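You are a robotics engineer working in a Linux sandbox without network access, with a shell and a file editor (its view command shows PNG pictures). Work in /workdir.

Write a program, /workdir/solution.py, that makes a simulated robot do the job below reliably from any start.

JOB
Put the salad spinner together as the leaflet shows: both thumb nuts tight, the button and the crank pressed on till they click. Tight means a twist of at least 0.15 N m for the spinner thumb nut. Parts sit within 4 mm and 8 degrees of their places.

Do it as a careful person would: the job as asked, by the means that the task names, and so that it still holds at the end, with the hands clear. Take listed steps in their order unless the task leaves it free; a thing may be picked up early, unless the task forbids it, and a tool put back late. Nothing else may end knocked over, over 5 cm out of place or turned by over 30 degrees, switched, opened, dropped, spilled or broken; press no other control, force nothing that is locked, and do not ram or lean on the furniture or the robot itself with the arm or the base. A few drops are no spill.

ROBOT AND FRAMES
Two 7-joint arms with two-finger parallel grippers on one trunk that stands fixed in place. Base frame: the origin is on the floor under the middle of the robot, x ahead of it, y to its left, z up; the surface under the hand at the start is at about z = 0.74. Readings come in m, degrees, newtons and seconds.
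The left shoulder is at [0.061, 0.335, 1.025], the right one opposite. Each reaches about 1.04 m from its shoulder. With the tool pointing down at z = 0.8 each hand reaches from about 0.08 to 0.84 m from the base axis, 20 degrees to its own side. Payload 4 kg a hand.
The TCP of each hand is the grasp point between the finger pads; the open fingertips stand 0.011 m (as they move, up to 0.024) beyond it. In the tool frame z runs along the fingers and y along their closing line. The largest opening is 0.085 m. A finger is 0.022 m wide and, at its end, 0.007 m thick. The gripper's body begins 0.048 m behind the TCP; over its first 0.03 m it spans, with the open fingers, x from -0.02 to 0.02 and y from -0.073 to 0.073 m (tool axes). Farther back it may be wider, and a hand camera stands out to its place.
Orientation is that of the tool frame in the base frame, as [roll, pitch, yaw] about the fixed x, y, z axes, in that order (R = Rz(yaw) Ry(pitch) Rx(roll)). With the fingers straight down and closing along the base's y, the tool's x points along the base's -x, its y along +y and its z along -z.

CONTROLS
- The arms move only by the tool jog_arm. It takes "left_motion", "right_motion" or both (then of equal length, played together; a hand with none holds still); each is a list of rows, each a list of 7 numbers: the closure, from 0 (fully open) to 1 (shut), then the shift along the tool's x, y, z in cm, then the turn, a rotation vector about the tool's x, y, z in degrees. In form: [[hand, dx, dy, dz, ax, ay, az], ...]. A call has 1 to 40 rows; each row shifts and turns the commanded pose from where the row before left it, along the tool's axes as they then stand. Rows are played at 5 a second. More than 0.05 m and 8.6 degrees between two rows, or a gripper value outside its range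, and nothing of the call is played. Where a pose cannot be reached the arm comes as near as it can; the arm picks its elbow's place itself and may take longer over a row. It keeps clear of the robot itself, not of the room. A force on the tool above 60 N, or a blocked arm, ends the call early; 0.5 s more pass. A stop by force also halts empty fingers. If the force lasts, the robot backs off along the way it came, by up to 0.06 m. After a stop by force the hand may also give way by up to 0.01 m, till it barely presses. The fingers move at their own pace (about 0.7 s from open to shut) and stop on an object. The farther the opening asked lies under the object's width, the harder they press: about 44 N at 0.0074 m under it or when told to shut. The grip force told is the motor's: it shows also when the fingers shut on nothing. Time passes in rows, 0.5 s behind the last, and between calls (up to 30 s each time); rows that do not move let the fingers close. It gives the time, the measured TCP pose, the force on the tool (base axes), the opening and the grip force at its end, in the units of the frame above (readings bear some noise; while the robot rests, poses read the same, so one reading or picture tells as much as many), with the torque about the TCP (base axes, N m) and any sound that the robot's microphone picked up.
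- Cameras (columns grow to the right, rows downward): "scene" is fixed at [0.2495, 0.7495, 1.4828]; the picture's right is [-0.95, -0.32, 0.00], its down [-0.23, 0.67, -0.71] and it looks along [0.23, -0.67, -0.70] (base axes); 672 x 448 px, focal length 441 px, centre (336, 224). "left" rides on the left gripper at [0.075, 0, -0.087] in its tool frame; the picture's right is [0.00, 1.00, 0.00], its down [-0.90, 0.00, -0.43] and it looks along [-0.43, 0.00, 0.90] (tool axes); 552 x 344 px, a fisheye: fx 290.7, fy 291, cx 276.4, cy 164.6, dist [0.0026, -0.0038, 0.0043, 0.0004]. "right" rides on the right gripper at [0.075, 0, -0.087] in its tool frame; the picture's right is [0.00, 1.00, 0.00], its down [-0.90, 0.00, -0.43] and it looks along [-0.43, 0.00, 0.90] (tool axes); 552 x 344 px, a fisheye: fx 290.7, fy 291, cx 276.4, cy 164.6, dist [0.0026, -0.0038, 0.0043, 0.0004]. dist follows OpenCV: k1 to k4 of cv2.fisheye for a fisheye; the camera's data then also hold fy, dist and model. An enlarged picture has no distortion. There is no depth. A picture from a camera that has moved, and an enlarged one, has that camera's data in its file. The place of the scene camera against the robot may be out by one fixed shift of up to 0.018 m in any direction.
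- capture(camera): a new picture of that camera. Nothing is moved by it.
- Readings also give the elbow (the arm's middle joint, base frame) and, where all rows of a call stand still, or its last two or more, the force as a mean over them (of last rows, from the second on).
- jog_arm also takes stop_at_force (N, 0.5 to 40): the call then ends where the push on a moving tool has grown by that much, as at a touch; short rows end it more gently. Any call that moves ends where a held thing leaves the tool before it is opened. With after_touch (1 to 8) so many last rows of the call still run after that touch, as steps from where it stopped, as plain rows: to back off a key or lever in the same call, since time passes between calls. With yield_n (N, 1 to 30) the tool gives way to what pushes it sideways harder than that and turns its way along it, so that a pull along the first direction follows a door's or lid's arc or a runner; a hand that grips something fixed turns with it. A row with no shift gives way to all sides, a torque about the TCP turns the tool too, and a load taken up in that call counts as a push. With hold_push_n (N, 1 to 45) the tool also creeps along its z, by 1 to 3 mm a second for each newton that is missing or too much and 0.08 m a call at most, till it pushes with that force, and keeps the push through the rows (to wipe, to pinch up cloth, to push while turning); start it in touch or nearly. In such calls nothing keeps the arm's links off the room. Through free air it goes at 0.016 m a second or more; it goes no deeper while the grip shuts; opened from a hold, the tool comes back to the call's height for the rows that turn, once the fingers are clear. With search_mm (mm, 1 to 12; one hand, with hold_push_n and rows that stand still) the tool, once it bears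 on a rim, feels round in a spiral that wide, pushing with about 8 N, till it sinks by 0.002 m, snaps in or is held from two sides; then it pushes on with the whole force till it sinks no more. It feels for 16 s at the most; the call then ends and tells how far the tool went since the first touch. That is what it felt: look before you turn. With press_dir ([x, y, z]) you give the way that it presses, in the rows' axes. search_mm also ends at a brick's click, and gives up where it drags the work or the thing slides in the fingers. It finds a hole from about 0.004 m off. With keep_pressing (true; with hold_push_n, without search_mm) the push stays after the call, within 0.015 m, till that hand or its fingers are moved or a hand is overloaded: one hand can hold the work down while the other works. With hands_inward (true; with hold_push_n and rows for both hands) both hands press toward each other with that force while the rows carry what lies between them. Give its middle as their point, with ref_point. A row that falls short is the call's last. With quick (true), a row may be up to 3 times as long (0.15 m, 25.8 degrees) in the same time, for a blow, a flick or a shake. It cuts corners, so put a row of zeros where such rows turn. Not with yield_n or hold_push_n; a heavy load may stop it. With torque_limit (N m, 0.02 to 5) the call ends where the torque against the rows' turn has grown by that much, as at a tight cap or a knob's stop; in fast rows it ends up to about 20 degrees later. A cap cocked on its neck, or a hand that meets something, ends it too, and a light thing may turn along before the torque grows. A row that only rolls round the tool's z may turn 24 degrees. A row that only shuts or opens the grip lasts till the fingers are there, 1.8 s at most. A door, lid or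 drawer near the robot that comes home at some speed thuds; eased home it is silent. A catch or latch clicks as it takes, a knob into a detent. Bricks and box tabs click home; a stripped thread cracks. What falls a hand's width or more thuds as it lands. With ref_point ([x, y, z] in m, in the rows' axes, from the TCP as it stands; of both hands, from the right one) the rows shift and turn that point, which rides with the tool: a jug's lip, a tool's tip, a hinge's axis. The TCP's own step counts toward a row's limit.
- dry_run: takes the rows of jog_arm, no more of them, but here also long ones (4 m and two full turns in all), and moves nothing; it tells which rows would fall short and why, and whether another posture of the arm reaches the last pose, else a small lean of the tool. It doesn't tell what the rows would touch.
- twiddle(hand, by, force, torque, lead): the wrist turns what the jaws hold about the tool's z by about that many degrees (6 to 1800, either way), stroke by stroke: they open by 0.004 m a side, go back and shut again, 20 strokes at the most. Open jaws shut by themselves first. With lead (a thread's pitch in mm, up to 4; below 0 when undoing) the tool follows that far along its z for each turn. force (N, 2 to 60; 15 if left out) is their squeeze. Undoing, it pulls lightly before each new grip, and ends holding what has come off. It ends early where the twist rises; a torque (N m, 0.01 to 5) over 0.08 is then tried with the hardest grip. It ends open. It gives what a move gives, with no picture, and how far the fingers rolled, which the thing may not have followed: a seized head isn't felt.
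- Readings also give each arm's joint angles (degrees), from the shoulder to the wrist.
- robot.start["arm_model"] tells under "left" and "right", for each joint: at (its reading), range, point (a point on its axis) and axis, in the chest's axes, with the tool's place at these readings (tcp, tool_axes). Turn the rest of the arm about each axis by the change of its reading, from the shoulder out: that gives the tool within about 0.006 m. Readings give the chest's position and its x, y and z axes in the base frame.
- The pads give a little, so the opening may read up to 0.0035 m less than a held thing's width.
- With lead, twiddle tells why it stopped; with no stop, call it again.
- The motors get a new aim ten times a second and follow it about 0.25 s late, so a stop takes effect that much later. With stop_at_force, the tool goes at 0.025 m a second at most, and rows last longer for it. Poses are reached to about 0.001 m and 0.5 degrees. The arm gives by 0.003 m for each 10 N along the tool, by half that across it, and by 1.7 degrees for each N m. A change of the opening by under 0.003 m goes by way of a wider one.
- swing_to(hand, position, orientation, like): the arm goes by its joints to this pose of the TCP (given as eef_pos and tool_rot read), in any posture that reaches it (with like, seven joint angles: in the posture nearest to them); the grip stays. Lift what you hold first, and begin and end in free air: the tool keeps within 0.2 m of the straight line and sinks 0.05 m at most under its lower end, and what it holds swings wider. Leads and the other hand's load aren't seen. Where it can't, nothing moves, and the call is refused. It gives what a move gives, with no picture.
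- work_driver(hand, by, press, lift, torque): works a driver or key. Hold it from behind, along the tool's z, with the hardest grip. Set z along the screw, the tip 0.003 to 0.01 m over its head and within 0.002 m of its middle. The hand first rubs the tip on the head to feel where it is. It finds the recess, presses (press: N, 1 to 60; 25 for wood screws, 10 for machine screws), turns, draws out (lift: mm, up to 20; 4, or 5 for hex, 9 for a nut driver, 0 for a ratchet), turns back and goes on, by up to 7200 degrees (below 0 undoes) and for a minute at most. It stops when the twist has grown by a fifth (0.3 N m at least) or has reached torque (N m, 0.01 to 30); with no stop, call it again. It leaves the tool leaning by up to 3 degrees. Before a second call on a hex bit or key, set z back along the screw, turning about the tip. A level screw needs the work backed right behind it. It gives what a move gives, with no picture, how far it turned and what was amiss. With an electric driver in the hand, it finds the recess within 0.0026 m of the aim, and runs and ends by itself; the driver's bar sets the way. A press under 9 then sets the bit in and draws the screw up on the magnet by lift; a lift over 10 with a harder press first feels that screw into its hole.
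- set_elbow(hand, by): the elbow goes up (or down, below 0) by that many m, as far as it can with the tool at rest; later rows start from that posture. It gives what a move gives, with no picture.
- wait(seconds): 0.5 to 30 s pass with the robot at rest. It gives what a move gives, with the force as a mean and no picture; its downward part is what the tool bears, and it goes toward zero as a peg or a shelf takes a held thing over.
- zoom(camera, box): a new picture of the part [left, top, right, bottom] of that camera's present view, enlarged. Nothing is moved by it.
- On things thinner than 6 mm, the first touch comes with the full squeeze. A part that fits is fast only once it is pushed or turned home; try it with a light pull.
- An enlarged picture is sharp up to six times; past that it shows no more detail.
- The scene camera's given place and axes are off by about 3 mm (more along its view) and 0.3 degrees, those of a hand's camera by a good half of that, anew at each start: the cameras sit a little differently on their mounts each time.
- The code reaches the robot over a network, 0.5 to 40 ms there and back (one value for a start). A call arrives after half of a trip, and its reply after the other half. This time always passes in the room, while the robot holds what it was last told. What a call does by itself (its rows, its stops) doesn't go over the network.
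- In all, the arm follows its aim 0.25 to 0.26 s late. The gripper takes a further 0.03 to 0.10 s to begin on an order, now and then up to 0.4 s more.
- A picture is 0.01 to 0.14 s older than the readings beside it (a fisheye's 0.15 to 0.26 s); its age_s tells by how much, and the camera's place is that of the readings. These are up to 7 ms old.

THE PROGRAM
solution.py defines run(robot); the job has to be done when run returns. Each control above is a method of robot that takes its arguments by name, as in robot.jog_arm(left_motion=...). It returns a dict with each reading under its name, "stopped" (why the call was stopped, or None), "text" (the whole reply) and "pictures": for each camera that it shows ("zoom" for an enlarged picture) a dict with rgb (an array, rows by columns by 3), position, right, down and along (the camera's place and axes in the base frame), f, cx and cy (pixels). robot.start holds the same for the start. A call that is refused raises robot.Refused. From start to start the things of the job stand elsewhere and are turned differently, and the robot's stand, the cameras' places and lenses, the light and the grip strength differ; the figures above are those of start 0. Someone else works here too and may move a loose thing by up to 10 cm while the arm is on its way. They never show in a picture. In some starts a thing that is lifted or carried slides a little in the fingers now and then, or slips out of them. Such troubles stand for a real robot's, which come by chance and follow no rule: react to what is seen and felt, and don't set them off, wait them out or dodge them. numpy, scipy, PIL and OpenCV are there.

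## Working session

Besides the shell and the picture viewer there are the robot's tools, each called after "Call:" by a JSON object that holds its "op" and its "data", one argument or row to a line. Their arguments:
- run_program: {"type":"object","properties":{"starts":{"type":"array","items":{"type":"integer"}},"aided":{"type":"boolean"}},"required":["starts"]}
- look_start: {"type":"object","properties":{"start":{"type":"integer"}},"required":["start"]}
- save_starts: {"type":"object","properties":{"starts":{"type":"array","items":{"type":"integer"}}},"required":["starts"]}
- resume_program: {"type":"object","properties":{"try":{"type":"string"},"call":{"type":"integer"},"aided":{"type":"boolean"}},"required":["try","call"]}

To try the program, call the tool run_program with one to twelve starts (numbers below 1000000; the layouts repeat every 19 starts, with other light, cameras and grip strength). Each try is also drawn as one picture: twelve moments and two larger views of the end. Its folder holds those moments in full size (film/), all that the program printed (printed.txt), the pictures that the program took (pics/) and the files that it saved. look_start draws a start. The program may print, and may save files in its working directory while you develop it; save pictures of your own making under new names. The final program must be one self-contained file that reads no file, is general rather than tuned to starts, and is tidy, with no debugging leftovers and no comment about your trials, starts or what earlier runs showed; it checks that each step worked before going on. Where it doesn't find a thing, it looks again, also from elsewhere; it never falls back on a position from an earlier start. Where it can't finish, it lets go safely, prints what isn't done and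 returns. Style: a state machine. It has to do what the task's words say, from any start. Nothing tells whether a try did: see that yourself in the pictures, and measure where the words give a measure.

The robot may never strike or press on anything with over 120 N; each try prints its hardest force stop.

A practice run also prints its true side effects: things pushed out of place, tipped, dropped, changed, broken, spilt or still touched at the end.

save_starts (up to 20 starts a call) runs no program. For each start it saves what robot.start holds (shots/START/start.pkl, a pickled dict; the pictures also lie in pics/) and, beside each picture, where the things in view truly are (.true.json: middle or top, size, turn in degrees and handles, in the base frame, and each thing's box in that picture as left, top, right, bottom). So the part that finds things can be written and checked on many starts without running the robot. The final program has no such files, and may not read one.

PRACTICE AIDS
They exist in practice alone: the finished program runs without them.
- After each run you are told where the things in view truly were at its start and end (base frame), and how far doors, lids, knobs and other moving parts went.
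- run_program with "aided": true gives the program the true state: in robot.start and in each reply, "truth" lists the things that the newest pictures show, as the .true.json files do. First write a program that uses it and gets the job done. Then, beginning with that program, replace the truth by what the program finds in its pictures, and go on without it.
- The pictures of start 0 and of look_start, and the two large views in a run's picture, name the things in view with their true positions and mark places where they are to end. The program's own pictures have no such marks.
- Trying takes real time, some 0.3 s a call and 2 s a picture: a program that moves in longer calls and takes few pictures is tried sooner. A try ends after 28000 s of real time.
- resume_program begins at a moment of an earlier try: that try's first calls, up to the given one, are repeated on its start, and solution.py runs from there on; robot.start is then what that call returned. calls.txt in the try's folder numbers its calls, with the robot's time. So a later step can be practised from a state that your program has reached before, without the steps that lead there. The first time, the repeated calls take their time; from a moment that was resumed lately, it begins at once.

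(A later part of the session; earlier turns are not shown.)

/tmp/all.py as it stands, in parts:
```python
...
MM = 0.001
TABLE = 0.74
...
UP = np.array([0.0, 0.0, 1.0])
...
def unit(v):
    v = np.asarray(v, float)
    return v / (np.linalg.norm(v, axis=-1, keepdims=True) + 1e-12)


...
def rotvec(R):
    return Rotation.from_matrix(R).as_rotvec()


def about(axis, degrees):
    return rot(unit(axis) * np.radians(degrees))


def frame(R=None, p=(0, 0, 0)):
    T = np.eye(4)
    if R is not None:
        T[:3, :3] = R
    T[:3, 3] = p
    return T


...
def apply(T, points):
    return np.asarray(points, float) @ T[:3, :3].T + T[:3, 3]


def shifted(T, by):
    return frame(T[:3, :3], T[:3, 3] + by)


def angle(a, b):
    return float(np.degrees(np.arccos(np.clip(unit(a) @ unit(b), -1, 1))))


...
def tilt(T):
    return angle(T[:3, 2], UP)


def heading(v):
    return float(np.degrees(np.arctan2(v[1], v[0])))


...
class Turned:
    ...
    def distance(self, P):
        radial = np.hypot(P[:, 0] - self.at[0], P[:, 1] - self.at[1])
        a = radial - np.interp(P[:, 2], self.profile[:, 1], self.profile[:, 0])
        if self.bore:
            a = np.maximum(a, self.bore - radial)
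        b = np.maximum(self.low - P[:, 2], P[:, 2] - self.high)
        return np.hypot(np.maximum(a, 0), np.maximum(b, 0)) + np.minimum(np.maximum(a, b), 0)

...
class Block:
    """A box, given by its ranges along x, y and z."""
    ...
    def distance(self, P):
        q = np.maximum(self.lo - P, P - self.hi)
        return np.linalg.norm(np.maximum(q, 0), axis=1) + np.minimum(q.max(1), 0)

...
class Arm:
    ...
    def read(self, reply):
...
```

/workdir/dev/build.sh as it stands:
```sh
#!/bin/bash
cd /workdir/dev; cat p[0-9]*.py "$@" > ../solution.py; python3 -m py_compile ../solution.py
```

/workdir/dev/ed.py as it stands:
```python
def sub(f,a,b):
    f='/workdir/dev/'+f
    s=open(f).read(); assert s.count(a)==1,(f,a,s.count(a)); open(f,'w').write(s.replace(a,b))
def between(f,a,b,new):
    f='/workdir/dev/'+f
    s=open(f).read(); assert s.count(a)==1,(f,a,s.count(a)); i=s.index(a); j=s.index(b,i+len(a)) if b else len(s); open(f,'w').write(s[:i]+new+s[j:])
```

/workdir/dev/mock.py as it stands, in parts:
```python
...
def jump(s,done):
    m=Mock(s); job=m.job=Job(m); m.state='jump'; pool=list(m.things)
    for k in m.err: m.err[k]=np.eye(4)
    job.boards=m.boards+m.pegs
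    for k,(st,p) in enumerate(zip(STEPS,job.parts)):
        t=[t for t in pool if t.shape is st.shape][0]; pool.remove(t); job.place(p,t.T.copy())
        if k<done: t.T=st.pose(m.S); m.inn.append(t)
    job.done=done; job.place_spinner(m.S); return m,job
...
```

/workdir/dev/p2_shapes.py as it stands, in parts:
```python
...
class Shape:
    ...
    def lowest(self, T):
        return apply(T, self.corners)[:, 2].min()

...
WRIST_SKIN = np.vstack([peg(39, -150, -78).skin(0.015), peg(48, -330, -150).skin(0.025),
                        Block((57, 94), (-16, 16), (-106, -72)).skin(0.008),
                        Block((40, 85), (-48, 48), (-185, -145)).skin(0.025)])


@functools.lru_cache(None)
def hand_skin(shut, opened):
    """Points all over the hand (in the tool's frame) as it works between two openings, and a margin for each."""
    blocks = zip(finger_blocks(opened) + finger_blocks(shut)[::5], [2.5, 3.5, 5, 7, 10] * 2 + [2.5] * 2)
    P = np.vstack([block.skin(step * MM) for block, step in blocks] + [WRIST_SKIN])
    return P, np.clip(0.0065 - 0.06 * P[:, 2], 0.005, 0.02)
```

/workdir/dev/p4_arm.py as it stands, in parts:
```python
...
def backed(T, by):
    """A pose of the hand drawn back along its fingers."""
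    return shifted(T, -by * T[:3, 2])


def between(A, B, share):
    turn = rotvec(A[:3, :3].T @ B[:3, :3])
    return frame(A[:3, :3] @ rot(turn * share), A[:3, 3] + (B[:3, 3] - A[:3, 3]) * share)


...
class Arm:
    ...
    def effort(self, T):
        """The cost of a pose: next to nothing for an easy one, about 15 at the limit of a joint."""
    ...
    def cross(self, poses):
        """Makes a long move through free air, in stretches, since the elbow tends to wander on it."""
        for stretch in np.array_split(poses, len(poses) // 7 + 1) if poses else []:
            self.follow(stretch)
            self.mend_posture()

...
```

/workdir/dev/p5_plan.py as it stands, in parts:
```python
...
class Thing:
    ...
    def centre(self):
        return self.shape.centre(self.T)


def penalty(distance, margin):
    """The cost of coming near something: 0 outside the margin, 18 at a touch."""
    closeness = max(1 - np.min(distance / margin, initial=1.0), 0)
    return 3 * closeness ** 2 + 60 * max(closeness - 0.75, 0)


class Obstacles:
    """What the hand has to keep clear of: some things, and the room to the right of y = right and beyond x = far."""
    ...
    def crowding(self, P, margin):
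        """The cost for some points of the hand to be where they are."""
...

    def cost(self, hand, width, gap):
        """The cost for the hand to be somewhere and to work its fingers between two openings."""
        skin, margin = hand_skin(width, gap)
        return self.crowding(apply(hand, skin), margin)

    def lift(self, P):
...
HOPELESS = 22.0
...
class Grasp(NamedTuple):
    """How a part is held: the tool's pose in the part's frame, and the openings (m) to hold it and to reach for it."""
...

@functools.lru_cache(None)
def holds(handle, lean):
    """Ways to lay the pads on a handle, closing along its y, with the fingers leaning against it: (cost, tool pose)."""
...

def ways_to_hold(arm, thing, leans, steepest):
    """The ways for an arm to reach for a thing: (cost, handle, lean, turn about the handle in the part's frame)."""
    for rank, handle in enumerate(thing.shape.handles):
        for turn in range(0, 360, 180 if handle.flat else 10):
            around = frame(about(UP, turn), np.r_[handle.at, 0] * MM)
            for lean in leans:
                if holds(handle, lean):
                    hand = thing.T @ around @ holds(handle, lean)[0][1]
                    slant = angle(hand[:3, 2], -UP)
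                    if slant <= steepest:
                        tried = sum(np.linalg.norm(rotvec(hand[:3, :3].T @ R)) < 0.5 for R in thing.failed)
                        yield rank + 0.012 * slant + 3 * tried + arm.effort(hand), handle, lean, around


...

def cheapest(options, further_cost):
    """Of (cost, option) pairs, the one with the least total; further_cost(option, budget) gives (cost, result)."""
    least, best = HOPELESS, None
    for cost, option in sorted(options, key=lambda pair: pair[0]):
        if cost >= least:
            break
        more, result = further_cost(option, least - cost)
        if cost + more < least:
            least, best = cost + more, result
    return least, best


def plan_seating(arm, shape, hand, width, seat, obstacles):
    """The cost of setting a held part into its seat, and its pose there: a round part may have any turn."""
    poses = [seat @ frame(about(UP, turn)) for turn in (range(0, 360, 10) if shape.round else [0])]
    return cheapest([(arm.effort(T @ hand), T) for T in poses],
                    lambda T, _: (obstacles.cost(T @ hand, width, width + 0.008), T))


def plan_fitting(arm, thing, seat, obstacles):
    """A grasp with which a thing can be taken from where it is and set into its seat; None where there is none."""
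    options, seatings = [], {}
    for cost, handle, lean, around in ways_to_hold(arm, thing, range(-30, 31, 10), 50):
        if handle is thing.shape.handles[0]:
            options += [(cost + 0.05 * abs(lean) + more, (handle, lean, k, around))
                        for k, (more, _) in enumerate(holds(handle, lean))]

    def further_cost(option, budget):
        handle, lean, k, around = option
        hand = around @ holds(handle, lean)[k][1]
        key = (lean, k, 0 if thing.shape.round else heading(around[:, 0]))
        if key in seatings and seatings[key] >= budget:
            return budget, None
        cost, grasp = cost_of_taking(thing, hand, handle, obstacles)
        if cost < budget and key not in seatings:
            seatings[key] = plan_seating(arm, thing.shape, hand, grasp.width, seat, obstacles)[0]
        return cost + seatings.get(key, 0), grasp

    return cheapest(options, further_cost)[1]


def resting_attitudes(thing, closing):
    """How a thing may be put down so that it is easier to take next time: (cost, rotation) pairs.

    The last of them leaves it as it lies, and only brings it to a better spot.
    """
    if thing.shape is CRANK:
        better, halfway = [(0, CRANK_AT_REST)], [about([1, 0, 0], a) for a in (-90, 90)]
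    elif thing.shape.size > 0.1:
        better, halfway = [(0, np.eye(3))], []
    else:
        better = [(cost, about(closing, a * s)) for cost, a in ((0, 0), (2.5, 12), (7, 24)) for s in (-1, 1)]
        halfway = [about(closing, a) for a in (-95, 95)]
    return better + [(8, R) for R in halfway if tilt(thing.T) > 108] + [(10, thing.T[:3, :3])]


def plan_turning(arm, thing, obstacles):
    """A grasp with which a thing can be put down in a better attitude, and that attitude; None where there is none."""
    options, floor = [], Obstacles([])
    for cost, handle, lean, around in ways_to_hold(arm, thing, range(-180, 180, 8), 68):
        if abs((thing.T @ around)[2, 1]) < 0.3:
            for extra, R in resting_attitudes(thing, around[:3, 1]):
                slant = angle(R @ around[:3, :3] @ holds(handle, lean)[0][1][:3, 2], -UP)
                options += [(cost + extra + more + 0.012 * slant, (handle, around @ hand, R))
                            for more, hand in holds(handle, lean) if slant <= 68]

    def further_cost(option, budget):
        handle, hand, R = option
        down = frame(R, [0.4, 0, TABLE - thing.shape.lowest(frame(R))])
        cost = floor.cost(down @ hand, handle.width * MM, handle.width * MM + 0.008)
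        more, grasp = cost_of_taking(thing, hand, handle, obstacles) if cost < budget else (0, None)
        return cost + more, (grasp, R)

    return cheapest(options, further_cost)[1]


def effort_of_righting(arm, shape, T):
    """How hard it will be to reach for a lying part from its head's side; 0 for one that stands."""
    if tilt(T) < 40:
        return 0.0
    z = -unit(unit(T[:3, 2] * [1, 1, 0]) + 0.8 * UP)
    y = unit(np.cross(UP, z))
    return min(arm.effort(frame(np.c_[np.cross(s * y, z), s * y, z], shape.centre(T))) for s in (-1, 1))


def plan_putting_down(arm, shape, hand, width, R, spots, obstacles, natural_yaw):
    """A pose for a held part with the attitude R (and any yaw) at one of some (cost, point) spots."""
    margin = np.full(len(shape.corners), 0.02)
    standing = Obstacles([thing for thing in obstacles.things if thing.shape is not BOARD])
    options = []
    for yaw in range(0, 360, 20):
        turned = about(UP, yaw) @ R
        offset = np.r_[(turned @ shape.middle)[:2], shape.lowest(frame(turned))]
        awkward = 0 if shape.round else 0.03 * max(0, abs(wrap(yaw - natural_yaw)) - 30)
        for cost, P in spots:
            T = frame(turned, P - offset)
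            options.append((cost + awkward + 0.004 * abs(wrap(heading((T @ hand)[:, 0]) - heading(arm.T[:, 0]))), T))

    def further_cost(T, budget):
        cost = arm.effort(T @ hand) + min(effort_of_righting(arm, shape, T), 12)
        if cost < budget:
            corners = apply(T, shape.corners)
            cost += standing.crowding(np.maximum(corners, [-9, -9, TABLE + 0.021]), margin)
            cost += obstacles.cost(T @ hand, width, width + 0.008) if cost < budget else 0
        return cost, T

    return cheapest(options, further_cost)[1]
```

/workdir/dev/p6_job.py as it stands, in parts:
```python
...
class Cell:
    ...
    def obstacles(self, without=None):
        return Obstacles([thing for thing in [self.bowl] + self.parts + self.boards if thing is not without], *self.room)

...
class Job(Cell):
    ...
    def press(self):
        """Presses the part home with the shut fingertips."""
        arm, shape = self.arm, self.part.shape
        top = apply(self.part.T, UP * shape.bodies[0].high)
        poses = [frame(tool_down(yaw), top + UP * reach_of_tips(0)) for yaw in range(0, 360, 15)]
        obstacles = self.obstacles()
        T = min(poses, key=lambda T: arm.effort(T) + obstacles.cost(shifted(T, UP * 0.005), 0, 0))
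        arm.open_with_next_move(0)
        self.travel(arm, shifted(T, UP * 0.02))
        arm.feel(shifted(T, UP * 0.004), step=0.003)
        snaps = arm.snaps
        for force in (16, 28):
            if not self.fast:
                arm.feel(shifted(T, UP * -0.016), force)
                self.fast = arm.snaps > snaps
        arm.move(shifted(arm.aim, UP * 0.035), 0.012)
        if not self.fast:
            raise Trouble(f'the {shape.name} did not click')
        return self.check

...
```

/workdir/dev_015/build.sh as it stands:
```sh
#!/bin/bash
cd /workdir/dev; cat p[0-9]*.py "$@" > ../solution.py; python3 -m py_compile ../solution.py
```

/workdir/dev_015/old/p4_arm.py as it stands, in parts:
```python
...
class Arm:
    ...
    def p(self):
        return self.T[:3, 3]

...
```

```bash
cd /workdir/dev; python3 - <<'E'
from ed import *
f='p4_arm.py'
sub(f,'''    def cost(self, hand, width, gap):
        """The cost for the hand to be somewhere and to work its fingers between two openings."""
        skin, margin = hand_skin(width, gap)
        return self.crowding(apply(hand, skin), margin)
''','''    def cost(self, hand, width, gap, budget=0.0):
        """The cost for the hand to be somewhere and to work its fingers between two openings.

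        A cost over the budget is worked out only roughly, from a few points of the hand.
        """
        skin, margin = hand_skin(width, gap)
        rough = self.crowding(apply(hand, skin[::11]), margin[::11])
        return rough if rough >= budget else self.crowding(apply(hand, skin), margin)
''')
f='p5_plan.py'
between(f,'def ways_to_hold(','def cheapest(','''def ways_to_hold(arm, thing, obstacles, leans, steepest):
    """The ways for an arm to reach for a thing: (cost, handle, lean, turn about the handle)."""
    for rank, handle in enumerate(thing.shape.handles):
        for turn, lean in itertools.product(range(0, 360, 180 if handle.flat else 10), leans):
            if holds(handle, lean):
                hand = thing.T @ around(handle, turn) @ holds(handle, lean)[0][1]
                slant = angle(hand[:3, 2], -UP)
                if slant <= steepest and obstacles.crowding(apply(hand, WRIST_SKIN), WRIST_MARGIN) < 60:
                    tried = sum(np.linalg.norm(rotvec(hand[:3, :3].T @ R)) < 0.5 for R in thing.failed)
                    yield rank + 0.012 * slant + 3 * tried + arm.effort(hand), handle, lean, turn


@functools.lru_cache(None)
def own_crowding(shape, handle, lean, k, turn, gap):
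    """The cost of the rest of a part being near the fingers as they close on its handle by the hold number k."""
    hand, width = around(handle, turn) @ holds(handle, lean)[k][1], handle.width * MM
    inside = np.array([np.r_[handle.at, (handle.low + handle.high) / 2] * MM])
    shut, opened = (apply(hand, hand_skin(opening, opening)[0]) for opening in (width, gap))
    return sum(penalty(solid.distance(opened if solid.distance(inside)[0] < 0 else np.vstack([shut, opened])), 2 * MM)
               for solid in shape.solids)


def cost_of_taking(thing, handle, lean, k, turn, obstacles, budget):
    """The cost of closing the fingers on a thing by some hold, and the grasp with the best opening for it."""
    hand, width, found = around(handle, turn) @ holds(handle, lean)[k][1], handle.width * MM, []
    for gap, cost in ((width + 0.014, 0.0), (width + 0.008, 0.8)):
        cost += own_crowding(thing.shape, handle, lean, k, 0 if thing.shape.round else turn, gap)
        if cost < budget:
            cost += obstacles.cost(thing.T @ hand, width, gap, budget - cost)
        found.append((cost, Grasp(hand, handle, width, gap)))
        budget = min(budget, cost)
    return min(found, key=lambda pair: pair[0])


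''')
sub(f,'''@functools.lru_cache(None)
def holds(''','''def around(handle, turn):
    """A frame on a handle's axis, turned about it."""
    return frame(about(UP, turn), np.r_[handle.at, 0] * MM)


@functools.lru_cache(None)
def holds(''')
sub(f,"lambda T, _: (obstacles.cost(T @ hand, width, width + 0.008), T))","lambda T, budget: (obstacles.cost(T @ hand, width, width + 0.008, budget), T))")
between(f,"""    options, seatings = [], {}""","def resting_attitudes",'''    options, seatings = [], {}
    for cost, handle, lean, turn in ways_to_hold(arm, thing, obstacles, range(-30, 31, 10), 50):
        if handle is thing.shape.handles[0]:
            options += [(cost + 0.05 * abs(lean) + more, (handle, lean, k, turn))
                        for k, (more, _) in enumerate(holds(handle, lean))]

    def further_cost(option, budget):
        key = option[:3] if thing.shape.round else option
        cost, grasp = cost_of_taking(thing, *option, obstacles, budget - seatings.get(key, 0))
        if cost < budget and key not in seatings:
            seatings[key] = plan_seating(arm, thing.shape, grasp.hand, grasp.width, seat, obstacles)[0]
        return cost + seatings.get(key, 0), grasp

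    return cheapest(options, further_cost)[1]


''')
between(f,"""    options, floor = [], Obstacles([])""","def plan_putting_down",'''    options = []
    for cost, handle, lean, turn in ways_to_hold(arm, thing, obstacles, range(-180, 180, 8), 68):
        A = around(handle, turn)
        if abs((thing.T @ A)[2, 1]) < 0.3:
            for extra, R in resting_attitudes(thing, A[:3, 1]):
                slant = angle(R @ A[:3, :3] @ holds(handle, lean)[0][1][:3, 2], -UP)
                options += [(cost + extra + more + 0.012 * slant, (handle, lean, k, turn, R))
                            for k, (more, _) in enumerate(holds(handle, lean)) if slant <= 68]

    def further_cost(option, budget):
        *hold, R = option
        cost, grasp = cost_of_taking(thing, *hold, obstacles, budget)
        if cost < budget:
            down = frame(R, [0.4, 0, TABLE - thing.shape.lowest(frame(R))])
            cost += Obstacles([]).cost(down @ grasp.hand, grasp.width, grasp.release, budget - cost)
        return cost, (grasp, R)

    return cheapest(options, further_cost)[1]


def cost_of_righting(arm, shape, T, obstacles):
    """How hard it will be to reach for a lying part from its head's side; 0 for one that stands."""
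    if tilt(T) < 40:
        return 0.0
    z = -unit(unit(T[:3, 2] * [1, 1, 0]) + 0.8 * UP)
    y = unit(np.cross(UP, z))
    hands = [backed(frame(np.c_[np.cross(s * y, z), s * y, z], shape.centre(T)), 0.035) for s in (-1, 1)]
    return min(12, *(arm.effort(hand) + obstacles.cost(hand, 0.02, 0.02) for hand in hands))


''')
sub(f,"""        cost = arm.effort(T @ hand) + min(effort_of_righting(arm, shape, T), 12)
        if cost < budget:
            corners = apply(T, shape.corners)
            cost += standing.crowding(np.maximum(corners, [-9, -9, TABLE + 0.021]), margin)
            cost += obstacles.cost(T @ hand, width, width + 0.008) if cost < budget else 0
        return cost, T
""","""        cost = arm.effort(T @ hand)
        if cost < budget:
            cost += standing.crowding(np.maximum(apply(T, shape.corners), [-9, -9, TABLE + 0.021]), margin)
        if cost < budget:
            cost += cost_of_righting(arm, shape, T, obstacles)
        if cost < budget:
            cost += obstacles.cost(T @ hand, width, width + 0.008, budget - cost)
        return cost, T
""")
sub('p2_shapes.py',"""                        Block((40, 85), (-48, 48), (-185, -145)).skin(0.025)])
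""","""                        Block((40, 85), (-48, 48), (-185, -145)).skin(0.025)])
WRIST_MARGIN = np.full(len(WRIST_SKIN), 0.012)
""")
sub('p6_job.py',"obstacles.cost(shifted(T, UP * 0.005), 0, 0))","obstacles.cost(shifted(T, UP * 0.005), 0, 0, HOPELESS))")
E
cat > /tmp/s5.py <<'E'
from mock import *
m,job=jump(int(sys.argv[1]),int(sys.argv[2])); st=job.prepare
for i in range(20):
    t0=time.time(); m.state=n=st.__name__; p=job.part; st=st()
    print(n,'%.1f'%(time.time()-t0),p.centre*1e3,round(tilt(p.T)),round(heading(p.T[:,2])),None if job.attitude is None else round(angle(job.attitude[:,2],UP)), job.grasp and (round(job.grasp.width*1e3),round(angle(job.grasp.hand[:3,2],-UP))))
    if n=='check': break
E
./py /tmp/s5.py 7 7;./py /tmp/s5.py 18 4
```

```text
   WARN step 7 effort left 21 [-34.  23.  65.  -0.  92.  41.] prepare
   WARN step 7 effort right 215 [  2.   9.  84.   0.  87. 351.] prepare
prepare 5.1 [ 233.  -248.   746.7] 89 180 None None
find 3.2 [ 232.9 -248.   746.7] 90 180 90 (13, 108)
take 1.1 [ 233.1 -248.   746.8] 89 180 90 (13, 108)
put_down 1.9 [ 436.  -290.   754.7] 90 120 90 (13, 108)
prepare 0.0 [ 436.  -290.   754.7] 90 120 90 (13, 108)
find 101.1 [ 435.9 -289.9  754.7] 90 120 90 (13, 100)
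take 1.0 [ 436.  -290.1  754.9] 90 120 90 (13, 100)
put_down 0.8 [ 436.  -290.   754.8] 90 120 90 (13, 100)
prepare 0.0 [ 436.  -290.   754.8] 90 120 90 (13, 100)
find 136.6 [ 435.9 -289.8  754.5] 90 120 90 (13, 100)
take 0.9 [ 436.  -290.   754.7] 90 120 90 (13, 100)
put_down 0.8 [ 436.  -320.   754.7] 90 120 90 (13, 100)
prepare 0.0 [ 436.  -320.   754.7] 90 120 90 (13, 100)
find 80.3 [ 435.9 -319.9  754.4] 91 120 91 (13, 100)
take 0.7 [ 436.  -320.   754.7] 90 120 91 (13, 100)
put_down 0.7 [ 436.  -320.   754.7] 91 120 91 (13, 100)
prepare 0.0 [ 436.  -320.   754.7] 91 120 91 (13, 100)
find 85.9 [ 435.9 -319.9  754.5] 91 120 91 (13, 100)
take 0.9 [ 436.  -320.   754.7] 91 120 91 (13, 100)
put_down 0.9 [ 436.  -320.   754.7] 91 120 91 (13, 100)
   WARN step 4 effort left 115 [-11.  18.  86.   0.  76.  19.] prepare
   WARN step 4 effort right 59 [ 21.  25.  78.   0.  77. 332.] prepare
prepare 5.3 [ 362.  -118.   756.7] 0 0 None None
find 22.4 [ 362.  -118.   756.7] 0 173 None (15, 0)
take 1.1 [ 362.1 -118.   757. ] 0 6 None (15, 0)
carry 0.4 [ 362.1 -118.   757. ] 0 6 None (15, 0)
fit 0.8 [441.   17.9 852.1] 0 107 None (15, 0)
check 3.9 [441.   18.  851.5] 0 178 None (15, 0)Traceback (most recent call last):
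  File "<stdin>", line 3, in <module>
  File "/workdir/dev/ed.py", line 3, in sub
    s=open(f).read(); assert s.count(a)==1,(f,a,s.count(a)); open(f,'w').write(s.replace(a,b))
                             ^^^^^^^^^^^^^
AssertionError: ('/workdir/dev/p4_arm.py', '    def cost(self, hand, width, gap):\n        """The cost for the hand to be somewhere and to work its fingers between two openings."""\n        skin, margin = hand_skin(width, gap)\n        return self.crowding(apply(hand, skin), margin)\n', 0)
```

```bash
cd /workdir/dev; grep -n "class Obstacles" p*.py; python3 - <<'E'
from ed import *
f='p5_plan.py'
sub(f,'''    def cost(self, hand, width, gap):
        """The cost for the hand to be somewhere and to work its fingers between two openings."""
        skin, margin = hand_skin(width, gap)
        return self.crowding(apply(hand, skin), margin)
''','''    def cost(self, hand, width, gap, budget):
        """The cost for the hand to be somewhere and to work its fingers between two openings.

        A cost over the budget is worked out only roughly, from a few points of the hand.
        """
        skin, margin = hand_skin(width, gap)
        rough = self.crowding(apply(hand, skin[::11]), margin[::11])
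        return rough if rough >= budget else self.crowding(apply(hand, skin), margin)
''')
between(f,'def ways_to_hold(','def cheapest(','''def ways_to_hold(arm, thing, obstacles, leans, steepest):
    """The ways for an arm to reach for a thing: (cost, handle, lean, turn about the handle)."""
    for rank, handle in enumerate(thing.shape.handles):
        for turn, lean in itertools.product(range(0, 360, 180 if handle.flat else 10), leans):
            if holds(handle, lean):
                hand = thing.T @ around(handle, turn) @ holds(handle, lean)[0][1]
                slant = angle(hand[:3, 2], -UP)
                if slant <= steepest and obstacles.crowding(apply(hand, WRIST_SKIN), WRIST_MARGIN) < 60:
                    tried = sum(np.linalg.norm(rotvec(hand[:3, :3].T @ R)) < 0.5 for R in thing.failed)
                    yield rank + 0.012 * slant + 3 * tried + arm.effort(hand), handle, lean, turn


@functools.lru_cache(None)
def own_crowding(shape, handle, lean, k, turn, gap):
    """The cost of the rest of a part being near the fingers as they close on its handle by the hold number k."""
    hand, width = around(handle, turn) @ holds(handle, lean)[k][1], handle.width * MM
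    inside = np.array([np.r_[handle.at, (handle.low + handle.high) / 2] * MM])
    shut, opened = (apply(hand, hand_skin(opening, opening)[0]) for opening in (width, gap))
    return sum(penalty(solid.distance(opened if solid.distance(inside)[0] < 0 else np.vstack([shut, opened])), 2 * MM)
               for solid in shape.solids)


def cost_of_taking(thing, handle, lean, k, turn, obstacles, budget):
    """The cost of closing the fingers on a thing by some hold, and the grasp with the best opening for it."""
    hand, width, found = around(handle, turn) @ holds(handle, lean)[k][1], handle.width * MM, []
    for gap, cost in ((width + 0.014, 0.0), (width + 0.008, 0.8)):
        cost += own_crowding(thing.shape, handle, lean, k, 0 if thing.shape.round else turn, gap)
        if cost < budget:
            cost += obstacles.cost(thing.T @ hand, width, gap, budget - cost)
        found.append((cost, Grasp(hand, handle, width, gap)))
        budget = min(budget, cost)
    return min(found, key=lambda pair: pair[0])


''')
sub(f,'''@functools.lru_cache(None)
def holds(''','''def around(handle, turn):
    """A frame on a handle's axis, turned about it."""
    return frame(about(UP, turn), np.r_[handle.at, 0] * MM)


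@functools.lru_cache(None)
def holds(''')
sub(f,"lambda T, _: (obstacles.cost(T @ hand, width, width + 0.008), T))","lambda T, budget: (obstacles.cost(T @ hand, width, width + 0.008, budget), T))")
between(f,"""    options, seatings = [], {}""","def resting_attitudes",'''    options, seatings = [], {}
    for cost, handle, lean, turn in ways_to_hold(arm, thing, obstacles, range(-30, 31, 10), 50):
        if handle is thing.shape.handles[0]:
            options += [(cost + 0.05 * abs(lean) + more, (handle, lean, k, turn))
                        for k, (more, _) in enumerate(holds(handle, lean))]

    def further_cost(option, budget):
        key = option[:3] if thing.shape.round else option
        cost, grasp = cost_of_taking(thing, *option, obstacles, budget - seatings.get(key, 0))
        if cost < budget and key not in seatings:
            seatings[key] = plan_seating(arm, thing.shape, grasp.hand, grasp.width, seat, obstacles)[0]
        return cost + seatings.get(key, 0), grasp

    return cheapest(options, further_cost)[1]


''')
between(f,"""    options, floor = [], Obstacles([])""","def plan_putting_down",'''    options = []
    for cost, handle, lean, turn in ways_to_hold(arm, thing, obstacles, range(-180, 180, 8), 68):
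        A = around(handle, turn)
        if abs((thing.T @ A)[2, 1]) < 0.3:
            for extra, R in resting_attitudes(thing, A[:3, 1]):
                slant = angle(R @ A[:3, :3] @ holds(handle, lean)[0][1][:3, 2], -UP)
                options += [(cost + extra + more + 0.012 * slant, (handle, lean, k, turn, R))
                            for k, (more, _) in enumerate(holds(handle, lean)) if slant <= 68]

    def further_cost(option, budget):
        *hold, R = option
        cost, grasp = cost_of_taking(thing, *hold, obstacles, budget)
        if cost < budget:
            down = frame(R, [0.4, 0, TABLE - thing.shape.lowest(frame(R))])
            cost += Obstacles([]).cost(down @ grasp.hand, grasp.width, grasp.release, budget - cost)
        return cost, (grasp, R)

    return cheapest(options, further_cost)[1]


def cost_of_righting(arm, shape, T, obstacles):
    """How hard it will be to reach for a lying part from its head's side; 0 for one that stands."""
    if tilt(T) < 40:
        return 0.0
    z = -unit(unit(T[:3, 2] * [1, 1, 0]) + 0.8 * UP)
    y = unit(np.cross(UP, z))
    hands = [backed(frame(np.c_[np.cross(s * y, z), s * y, z], shape.centre(T)), 0.04) for s in (-1, 1)]
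    return min(12, *(arm.effort(hand) + obstacles.cost(hand, 0.02, 0.02, 0) for hand in hands))


''')
sub(f,"""        cost = arm.effort(T @ hand) + min(effort_of_righting(arm, shape, T), 12)
        if cost < budget:
            corners = apply(T, shape.corners)
            cost += standing.crowding(np.maximum(corners, [-9, -9, TABLE + 0.021]), margin)
            cost += obstacles.cost(T @ hand, width, width + 0.008) if cost < budget else 0
        return cost, T
""","""        cost = arm.effort(T @ hand)
        if cost < budget:
            cost += standing.crowding(np.maximum(apply(T, shape.corners), [-9, -9, TABLE + 0.021]), margin)
        if cost < budget:
            cost += cost_of_righting(arm, shape, T, obstacles)
        if cost < budget:
            cost += obstacles.cost(T @ hand, width, width + 0.008, budget - cost)
        return cost, T
""")
between(f,"def effort_of_righting(","def plan_putting_down","") if 'def effort_of_righting' in open(f).read() else None
sub('p2_shapes.py',"""                        Block((40, 85), (-48, 48), (-185, -145)).skin(0.025)])
""","""                        Block((40, 85), (-48, 48), (-185, -145)).skin(0.025)])
WRIST_MARGIN = np.full(len(WRIST_SKIN), 0.012)
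""")
sub('p6_job.py',"obstacles.cost(shifted(T, UP * 0.005), 0, 0))","obstacles.cost(shifted(T, UP * 0.005), 0, 0, HOPELESS))")
E
sed -i 's/range(20)/range(12)/' /tmp/s5.py; ./py /tmp/s5.py 7 7 | grep -v "prepare";./py /tmp/s5.py 18 4 | grep find
```

```text
p5_plan.py:23:class Obstacles:
find 3.9 [ 232.9 -248.   746.7] 90 180 90 (13, 108)
take 0.8 [ 233.1 -248.   746.8] 89 180 90 (13, 108)
put_down 3.4 [ 436.  -440.   754.7] 90 -120 90 (13, 108)
find 9.7 [ 435.9 -440.1  754.5] 90 -120 0 (8, 44)
take 0.8 [ 435.9 -440.1  754.6] 90 -120 0 (8, 44)
put_down 1.4 [ 526.  -500.   766.1] 0 119 0 (8, 44)
find 2.2 [ 526. -500.  766.] 0 -164 None (8, 0)
take 0.6 [ 526.1 -500.   766.1] 0 -153 None (8, 0)
carry 0.6 [ 526.1 -500.   766.1] 0 -153 None (8, 0)
find 7.2 [ 362.  -118.   756.7] 0 173 None (15, 0)
```

```bash
cd /workdir/dev; echo "STOP_AT = 2" > /tmp/opt.py; ./build.sh h.py /tmp/opt.py; tail -2 ../solution.py; cp -r /workdir/dev /tmp/devcopy_$$ 2>/dev/null; (nice -n 19 python3 mock.py 16 17 18 8 13 1 4 5 6 9 10 11 14 15 > /tmp/mk1.txt 2>&1 &)
```

```text
    print('done', job.done, 'calls', PROXY.n, 'cpu %.0f' % time.process_time(), *NOTES)
STOP_AT = 2
```

Call:
{"op": "run_program", "data": {
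  "starts": [0,12,2],
  "aided": true
}}

```text
start 0: the program ran to its end; ended at 236 s after 164 calls; force stops 0; side effects: none; picture: runs/018_start0/film.png
truly, at the start (base frame, m): spinner bowl middle [0.384, -0.075, 0.79], turned 1.0 degrees; pivot bush middle [0.398, 0.403, 0.748], turned 71.0 degrees; spinner basket middle [0.615, 0.295, 0.787], turned 162.0 degrees; drive disc middle [0.377, 0.146, 0.769], turned 10.0 degrees; spinner lid middle [0.531, -0.295, 0.771], turned -90.0 degrees; red pinion middle [0.304, -0.538, 0.748], turned 22.0 degrees; blue idler gear middle [0.387, -0.219, 0.756], turned 62.0 degrees; orange crank gear middle [0.365, -0.492, 0.768], turned -144.0 degrees; brake plunger middle [0.573, -0.469, 0.766], turned -123.0 degrees; gear cover middle [0.405, -0.321, 0.759], turned -90.0 degrees; spinner thumb nut middle [0.366, 0.451, 0.747], turned 90.0 degrees; spinner thumb nut middle [0.43, 0.308, 0.755], turned -13.0 degrees; brake button middle [0.496, 0.292, 0.755], turned -62.0 degrees; spinner crank middle [0.493, -0.524, 0.757], turned 169.0 degrees; grey salad spinner board middle [0.471, -0.345, 0.752], turned -90.0 degrees; white salad spinner board middle [0.471, 0.205, 0.744], turned -90.0 degrees
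truly, at the end (base frame, m): spinner bowl middle [0.385, -0.074, 0.79], turned 1.0 degrees; pivot bush middle [0.384, -0.074, 0.752], turned 12.0 degrees; spinner basket middle [0.384, -0.074, 0.786], turned 116.0 degrees; drive disc middle [0.377, 0.146, 0.769], turned 10.0 degrees; spinner lid middle [0.531, -0.295, 0.771], turned -90.0 degrees; red pinion middle [0.304, -0.538, 0.748], turned 22.0 degrees; blue idler gear middle [0.387, -0.219, 0.756], turned 62.0 degrees; orange crank gear middle [0.365, -0.492, 0.768], turned -144.0 degrees; brake plunger middle [0.573, -0.469, 0.766], turned -123.0 degrees; gear cover middle [0.405, -0.321, 0.759], turned -90.0 degrees; spinner thumb nut middle [0.366, 0.451, 0.747], turned 90.0 degrees; spinner thumb nut middle [0.43, 0.308, 0.755], turned -13.0 degrees; brake button middle [0.496, 0.292, 0.755], turned -62.0 degrees; spinner crank middle [0.493, -0.524, 0.757], turned 169.0 degrees; grey salad spinner board middle [0.471, -0.345, 0.752], turned -90.0 degrees
done 2 calls 164 cpu 50

start 12: the program ran to its end; ended at 447 s after 330 calls; force stops 0; side effects: none; picture: runs/018_start12/film.png
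truly, at the start (base frame, m): spinner bowl middle [0.431, -0.031, 0.79], turned 176.0 degrees; pivot bush middle [0.23, 0.342, 0.748], turned 130.0 degrees; spinner basket middle [0.517, 0.388, 0.787], turned 147.0 degrees; drive disc middle [0.307, 0.222, 0.769], turned -81.0 degrees; spinner lid middle [0.48, -0.25, 0.771], turned -91.0 degrees; red pinion middle [0.417, -0.444, 0.756], turned 174.0 degrees; blue idler gear middle [0.296, -0.038, 0.748], turned 46.0 degrees; orange crank gear middle [0.279, 0.022, 0.76], turned -128.0 degrees; brake plunger middle [0.512, -0.405, 0.766], turned 35.0 degrees; gear cover middle [0.282, -0.179, 0.759], turned -97.0 degrees; spinner thumb nut middle [0.553, 0.194, 0.755], turned 21.0 degrees; spinner thumb nut middle [0.567, 0.045, 0.747], turned 16.0 degrees; brake button middle [0.386, 0.371, 0.755], turned 108.0 degrees; spinner crank middle [0.333, -0.399, 0.765], turned -139.0 degrees; white salad spinner board middle [0.421, 0.255, 0.744], turned -90.0 degrees; grey salad spinner board middle [0.419, -0.3, 0.752], turned -91.0 degrees
truly, at the end (base frame, m): spinner bowl middle [0.43, -0.03, 0.79], turned 176.0 degrees; pivot bush middle [0.431, -0.03, 0.752], turned 107.0 degrees; spinner basket middle [0.431, -0.03, 0.786], turned 103.0 degrees; drive disc middle [0.307, 0.222, 0.769], turned -81.0 degrees; spinner lid middle [0.48, -0.25, 0.771], turned -91.0 degrees; red pinion middle [0.417, -0.444, 0.756], turned 174.0 degrees; blue idler gear middle [0.296, -0.038, 0.748], turned 46.0 degrees; orange crank gear middle [0.279, 0.022, 0.76], turned -128.0 degrees; brake plunger middle [0.512, -0.405, 0.766], turned 35.0 degrees; gear cover middle [0.282, -0.179, 0.759], turned -97.0 degrees; spinner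 thumb nut middle [0.553, 0.194, 0.755], turned 21.0 degrees; spinner thumb nut middle [0.567, 0.045, 0.747], turned 16.0 degrees; brake button middle [0.386, 0.371, 0.755], turned 108.0 degrees; spinner crank middle [0.333, -0.399, 0.765], turned -139.0 degrees; grey salad spinner board middle [0.419, -0.3, 0.752], turned -91.0 degrees; salad spinner leaflet middle [0.701, -0.077, 0.873], turned -91.0 degrees
done 2 calls 330 cpu 90 0:search 0:search 0:search 0:search 0:search 0:search 0:put_down

start 2: the program ran to its end; ended at 273 s after 179 calls; force stops 0; side effects: none; picture: runs/018_start2/film.png
truly, at the start (base frame, m): spinner bowl middle [0.503, 0.13, 0.79], turned -81.0 degrees; pivot bush middle [0.28, 0.482, 0.748], turned 17.0 degrees; spinner basket middle [0.584, 0.495, 0.787], turned 74.0 degrees; drive disc middle [0.395, 0.339, 0.769], turned -90.0 degrees; spinner lid middle [0.531, -0.095, 0.771], turned -90.0 degrees; red pinion middle [0.317, 0.052, 0.748], turned -107.0 degrees; blue idler gear middle [0.523, -0.34, 0.748], turned -175.0 degrees; orange crank gear middle [0.289, -0.041, 0.76], turned -75.0 degrees; brake plunger middle [0.493, -0.222, 0.766], turned -178.0 degrees; gear cover middle [0.405, -0.121, 0.759], turned -90.0 degrees; spinner thumb nut middle [0.356, 0.176, 0.747], turned -129.0 degrees; spinner thumb nut middle [0.435, 0.512, 0.755], turned 151.0 degrees; brake button middle [0.528, 0.345, 0.755], turned 47.0 degrees; spinner crank middle [0.38, -0.287, 0.765], turned 78.0 degrees; white salad spinner board middle [0.471, 0.405, 0.744], turned -90.0 degrees; grey salad spinner board middle [0.471, -0.145, 0.752], turned -90.0 degrees
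truly, at the end (base frame, m): spinner bowl middle [0.502, 0.13, 0.79], turned -81.0 degrees; pivot bush middle [0.502, 0.129, 0.752], turned -89.0 degrees; spinner basket middle [0.502, 0.129, 0.786], turned 38.0 degrees; drive disc middle [0.395, 0.339, 0.769], turned -90.0 degrees; spinner lid middle [0.531, -0.095, 0.771], turned -90.0 degrees; red pinion middle [0.317, 0.052, 0.748], turned -107.0 degrees; blue idler gear middle [0.523, -0.34, 0.748], turned -175.0 degrees; orange crank gear middle [0.289, -0.041, 0.76], turned -75.0 degrees; brake plunger middle [0.493, -0.222, 0.766], turned -178.0 degrees; gear cover middle [0.405, -0.121, 0.759], turned -90.0 degrees; spinner thumb nut middle [0.356, 0.176, 0.747], turned -129.0 degrees; spinner thumb nut middle [0.435, 0.512, 0.755], turned 151.0 degrees; brake button middle [0.528, 0.345, 0.755], turned 47.0 degrees; spinner crank middle [0.38, -0.287, 0.765], turned 78.0 degrees; grey salad spinner board middle [0.471, -0.145, 0.752], turned -90.0 degrees; white salad spinner board middle [0.471, 0.405, 0.744], turned -90.0 degrees
done 2 calls 179 cpu 62 0:carry:t arm was stopped on its way 0:recover:h slipped out of the fingers
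```

```bash
cd /workdir/runs; grep -h "swin\|set_\|REFUSED" 018_start*/log.txt | sed -E 's/ F \[[^]]*\] Mz.*j7/ j7/; s/ +/ /g' | cut -c1-250 | head -40; grep -h "calibration" 018_start*/log.txt; grep -B12 -A22 "TROUBLE" 018_start2/log.txt | cut -c1-260 | head -70
```

```text
 #1 2s r set_ by=0.3 [ 493.3 -228.7 1056.7] yaw-0.0 [ 0. -0.1] j7 157 el [ 21 -36 142] right hand out of reach, approached as far as the arm can: row 1
 #75 108s l swin from [ 5 18 42 90 -12 76 38] like [-25 15 0 90 0 75 25] got [-25 16 1 89 0 75 25] [ 437.9 507.5 1039.6] yaw180.0 [0.1 0.2] j7 25 el [ 16 39 143] 
 #1 3s r swin from [ -4 19 -41 87 13 78 142] like [ 26 15 0 88 0 77 154] got [ 24 15 -2 88 0 77 154] [ 432.8 -153.6 1052.1] yaw0.0 [-0.1 0.3] j7 154 el [ 16 -29 143] 
 #24 32s r swin from [ 69 15 44 99 10 66 -83] like [ 35 13 0 98 21 70 -96] got [ 35 13 1 98 21 69 -96] [ 443.6 -196.5 1030.3] yaw126.2 [-16.2 -12. ] j7 -96 el [ 14 -28 144] 
 #226 295s l set_ by=0.004068861923117361 [ 268. 238.6 1040.4] yaw-180.0 [-0. 0.4] j7 -33 el [ 2 41 143] 
 #230 302s l swin from [ 50 -41 40 123 24 90 -18] like [-40 -19 0 123 0 77 40] got [-37 -19 3 123 1 77 39] [ 186.6 439.7 1039.9] yaw-179.9 [0.1 0.1] j7 39 el [ -6 25 142] 
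 #1 3s l set_ by=0.3 [ 524.6 344.1 1016.6] yaw0.1 [ 0. -0.] j7 175 el [ 22 38 141] left hand out of reach, approached as far as the arm can: row 1
 #73 113s l swin from [-12 0 45 108 0 72 56] like [-55 1 0 107 0 72 54] got [-12 0 45 108 0 72 56] [ 233.5 582.6 1040.7] yaw-179.9 [ 0.1 -0.1] j7 56 el [ 6 34 144] 
 #79 134s l set_ by=0.3 [286.4 477.1 807.6] yaw-40.6 [6.4 7.4] j7 -103 el [ 25 34 140] left hand out of reach, approached as far as the arm can: row 1
    calibration (array([-1.1, -1. ,  1.4]), array([ 0.9, -1.1, -0.6]))
    calibration (array([-0.3,  1.9, -1.2]), array([-1.6, -0. , -0.8]))
    calibration (array([-0.3,  0.1,  2.4]), array([-0.5,  0.3, -0.1]))
    calibration (array([ 0.2, -0.1,  0. ]), array([0.5, 0.2, 0.7]))
    calibration (array([-0.9, -0.3, -1.2]), array([ 1.1, -1.4,  0.9]))
    calibration (array([ 0.5,  0.3, -0.8]), array([0.3, 0.3, 0.3]))
    best_fit[take] q0.80 pivot bush c[278.6 482.4 748.6] foot740.6 tilt0.1 yaw-11.0 | err [-1.4  0.4  0.5] true tilt 0 yaw 17.0
  #82 137s l jog_4 stop=5.0 [284.7 476.9 791.6] yaw-41.2 [6.4 7.5] F [-0.7 -0.4 -0.4] Mz-0.01 gap29.4/0N j7 -102 el [ 27  34 139] 
  #83 140s l jog_11 stop=5.0 [281.9 478.8 771.7] yaw-41.2 [6.4 7.5] F [-1.1 -0.4 -1.3] Mz-0.04 gap29.4/0N j7 -100 el [ 29  36 138] 
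  #84 141s l jog_1  [282.7 478.8 772.1] yaw-40.6 [7.  7.3] F [1.3 0.9 3. ] Mz-0.06 gap16.4/33N j7 -100 el [ 28  36 138] 
  #85 142s l wait seco=0.5 [282.7 478.8 772.1] yaw-40.6 [7.  7.3] F [0.8 1.  3.6] Mz0.00 gap16.4/33N j7 -100 el [ 28  36 138] 
  #86 zoom l box=[227, 161, 319, 253]
    best_fit[fit_held] q0.81 pivot bush c[278.5 482.  748.1] foot740.1 tilt0.6 yaw-11.4 | err [-0.5  0.   0. ] true tilt 0 yaw 18.0
  #87 144s l jog_5  [282.2 479.3 788.2] yaw-40.6 [6.8 7.3] F [-0.6  1.3  0.5] Mz0.03 gap16.4/33N j7 -101 el [ 27  35 139] 
== 0 pivot bush carry call 87
  #88 144s l jog_1  [281.7 479.5 814.2] yaw-40.6 [6.7 7.4] F [ 0.2 -0.2  0.9] Mz-0.03 gap16.4/32N j7 -105 el [ 24  34 140] 
  #89 146s l jog_5  [359.  351.9 838.1] yaw-76.8 [6.7 2. ] F [-0.3  0.2 -0.4] Mz0.02 gap0.1/26N j7 -102 el [ 21  29 141] 
  #90 147s l jog_5  [361.5 348.7 838.3] yaw-77.8 [6.8 2. ] F [-0.7 -0.4 -0.2] Mz0.02 gap0.1/27N j7 -101 el [ 21  28 141] stopped in row 2 (left hand): the held thing left the tool; the commanded pose is now the measured one
   TROUBLE 0 carry the left arm was stopped on its way
== 0 pivot bush recover call 90
   TROUBLE 0 recover the pivot bush slipped out of the fingers
== 0 pivot bush recover call 90
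  #91 148s l jog_1  [360.6 349.7 837.9] yaw-77.7 [6.8 2. ] F [-0.3  0.3  0.1] Mz0.05 gap8.0/0N j7 -101 el [ 21  28 141] 
  #92 149s l jog_3  [361.8 345.4 872.6] yaw-77.7 [6.8 2. ] F [ 0.2 -1.1  0.7] Mz-0.04 gap8.0/0N j7 -103 el [ 18  29 143] 
== 0 pivot bush prepare call 92
  #93 151s l jog_5  [391.7 301.4 932.3] yaw-114.5 [ 4.2 -5.3] F [-0.1 -0.2  0.4] Mz-0.03 gap8.0/0N j7 -76 el [ 12  31 144] 
  #94 152s l jog_5  [423.3 257.1 992.9] yaw-150.7 [  2.1 -12.5] F [-0.4  0.3  0.5] Mz0.02 gap8.0/0N j7 -48 el [  9  32 144] 
  #95 154s l jog_4  [ 447.6  221.9 1039.4] yaw-179.7 [ -0.1 -17.8] F [-0.3  0.2  0.2] Mz0.03 gap8.0/0N j7 -24 el [  8  33 145] 
  #96 155s l jog_1  [ 447.6  222.  1039.6] yaw-179.7 [ -0.1 -17.8] F [ 0.8  0.  -0.2] Mz0.01 gap85.0/0N j7 -24 el [  8  33 145] 
  #97 156s l wait seco=0.5 [ 447.6  222.  1039.5] yaw-179.7 [ -0.1 -17.8] F [ 0.  -0.1  0.5] Mz0.01 gap85.0/0N j7 -24 el [  8  33 145] 
  #98 zoom l box=[261, 29, 441, 209]
  #99 159s l jog_6  [ 522.1   44.1 1040.4] yaw179.8 [-0.2 -0.1] F [-0.8 -0.3 -0.7] Mz0.00 gap85.0/0N j7 -32 el [ 26  21 138] 
  #100 160s l wait seco=0.5 [ 522.1   44.2 1040. ] yaw179.8 [-0.1 -0.1] F [-0.7 -0.2  0. ] Mz-0.03 gap85.0/0N j7 -32 el [ 26  21 138] 
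  #101 zoom l box=[109, 29, 293, 213]
    best_fit[gauge_spinner] q0.71 bowl c[502.1 130.6 789.9] foot739.9 tilt0.0 yaw-91.7 | err [-0.9  0.6 -0.1] true tilt 0 yaw -81.0
== 0 pivot bush find call 101
  #102 163s l jog_4  [ 448.7  154.8 1040.4] yaw179.8 [-0.1 -0.1] F [ 0.9 -0.2 -0.6] Mz-0.02 gap85.0/0N j7 -24 el [ 17  29 143] 
  #103 164s l jog_4  [ 375.6  268.  1039.3] yaw-179.7 [-0.3 -0.2] F [-0.4  0.8  0.3] Mz0.00 gap85.0/0N j7 -11 el [  8  33 145] 
  #104 166s l wait seco=0.5 [ 376.1  267.4 1039.1] yaw-179.8 [-0.1 -0. ] F [ 0.2  0.4 -0.1] Mz0.01 gap85.0/0N j7 -11 el [  8  33 145] 
  #105 zoom l box=[153, 73, 245, 165]
  #106 167s l jog_5  [ 309.4  435.8 1040.4] yaw-179.8 [-0.2 -0. ] F [ 0.1 -0.6 -0.5] Mz0.02 gap85.0/0N j7 21 el [  3  34 144] 
  #107 168s l wait seco=0.5 [ 309.7  435.4 1040.5] yaw-179.9 [-0.   0.1] F [-0.5  0.1 -0.4] Mz0.04 gap85.0/0N j7 21 el [  3  34 144] 
  #108 zoom l box=[305, 14, 397, 106]
```

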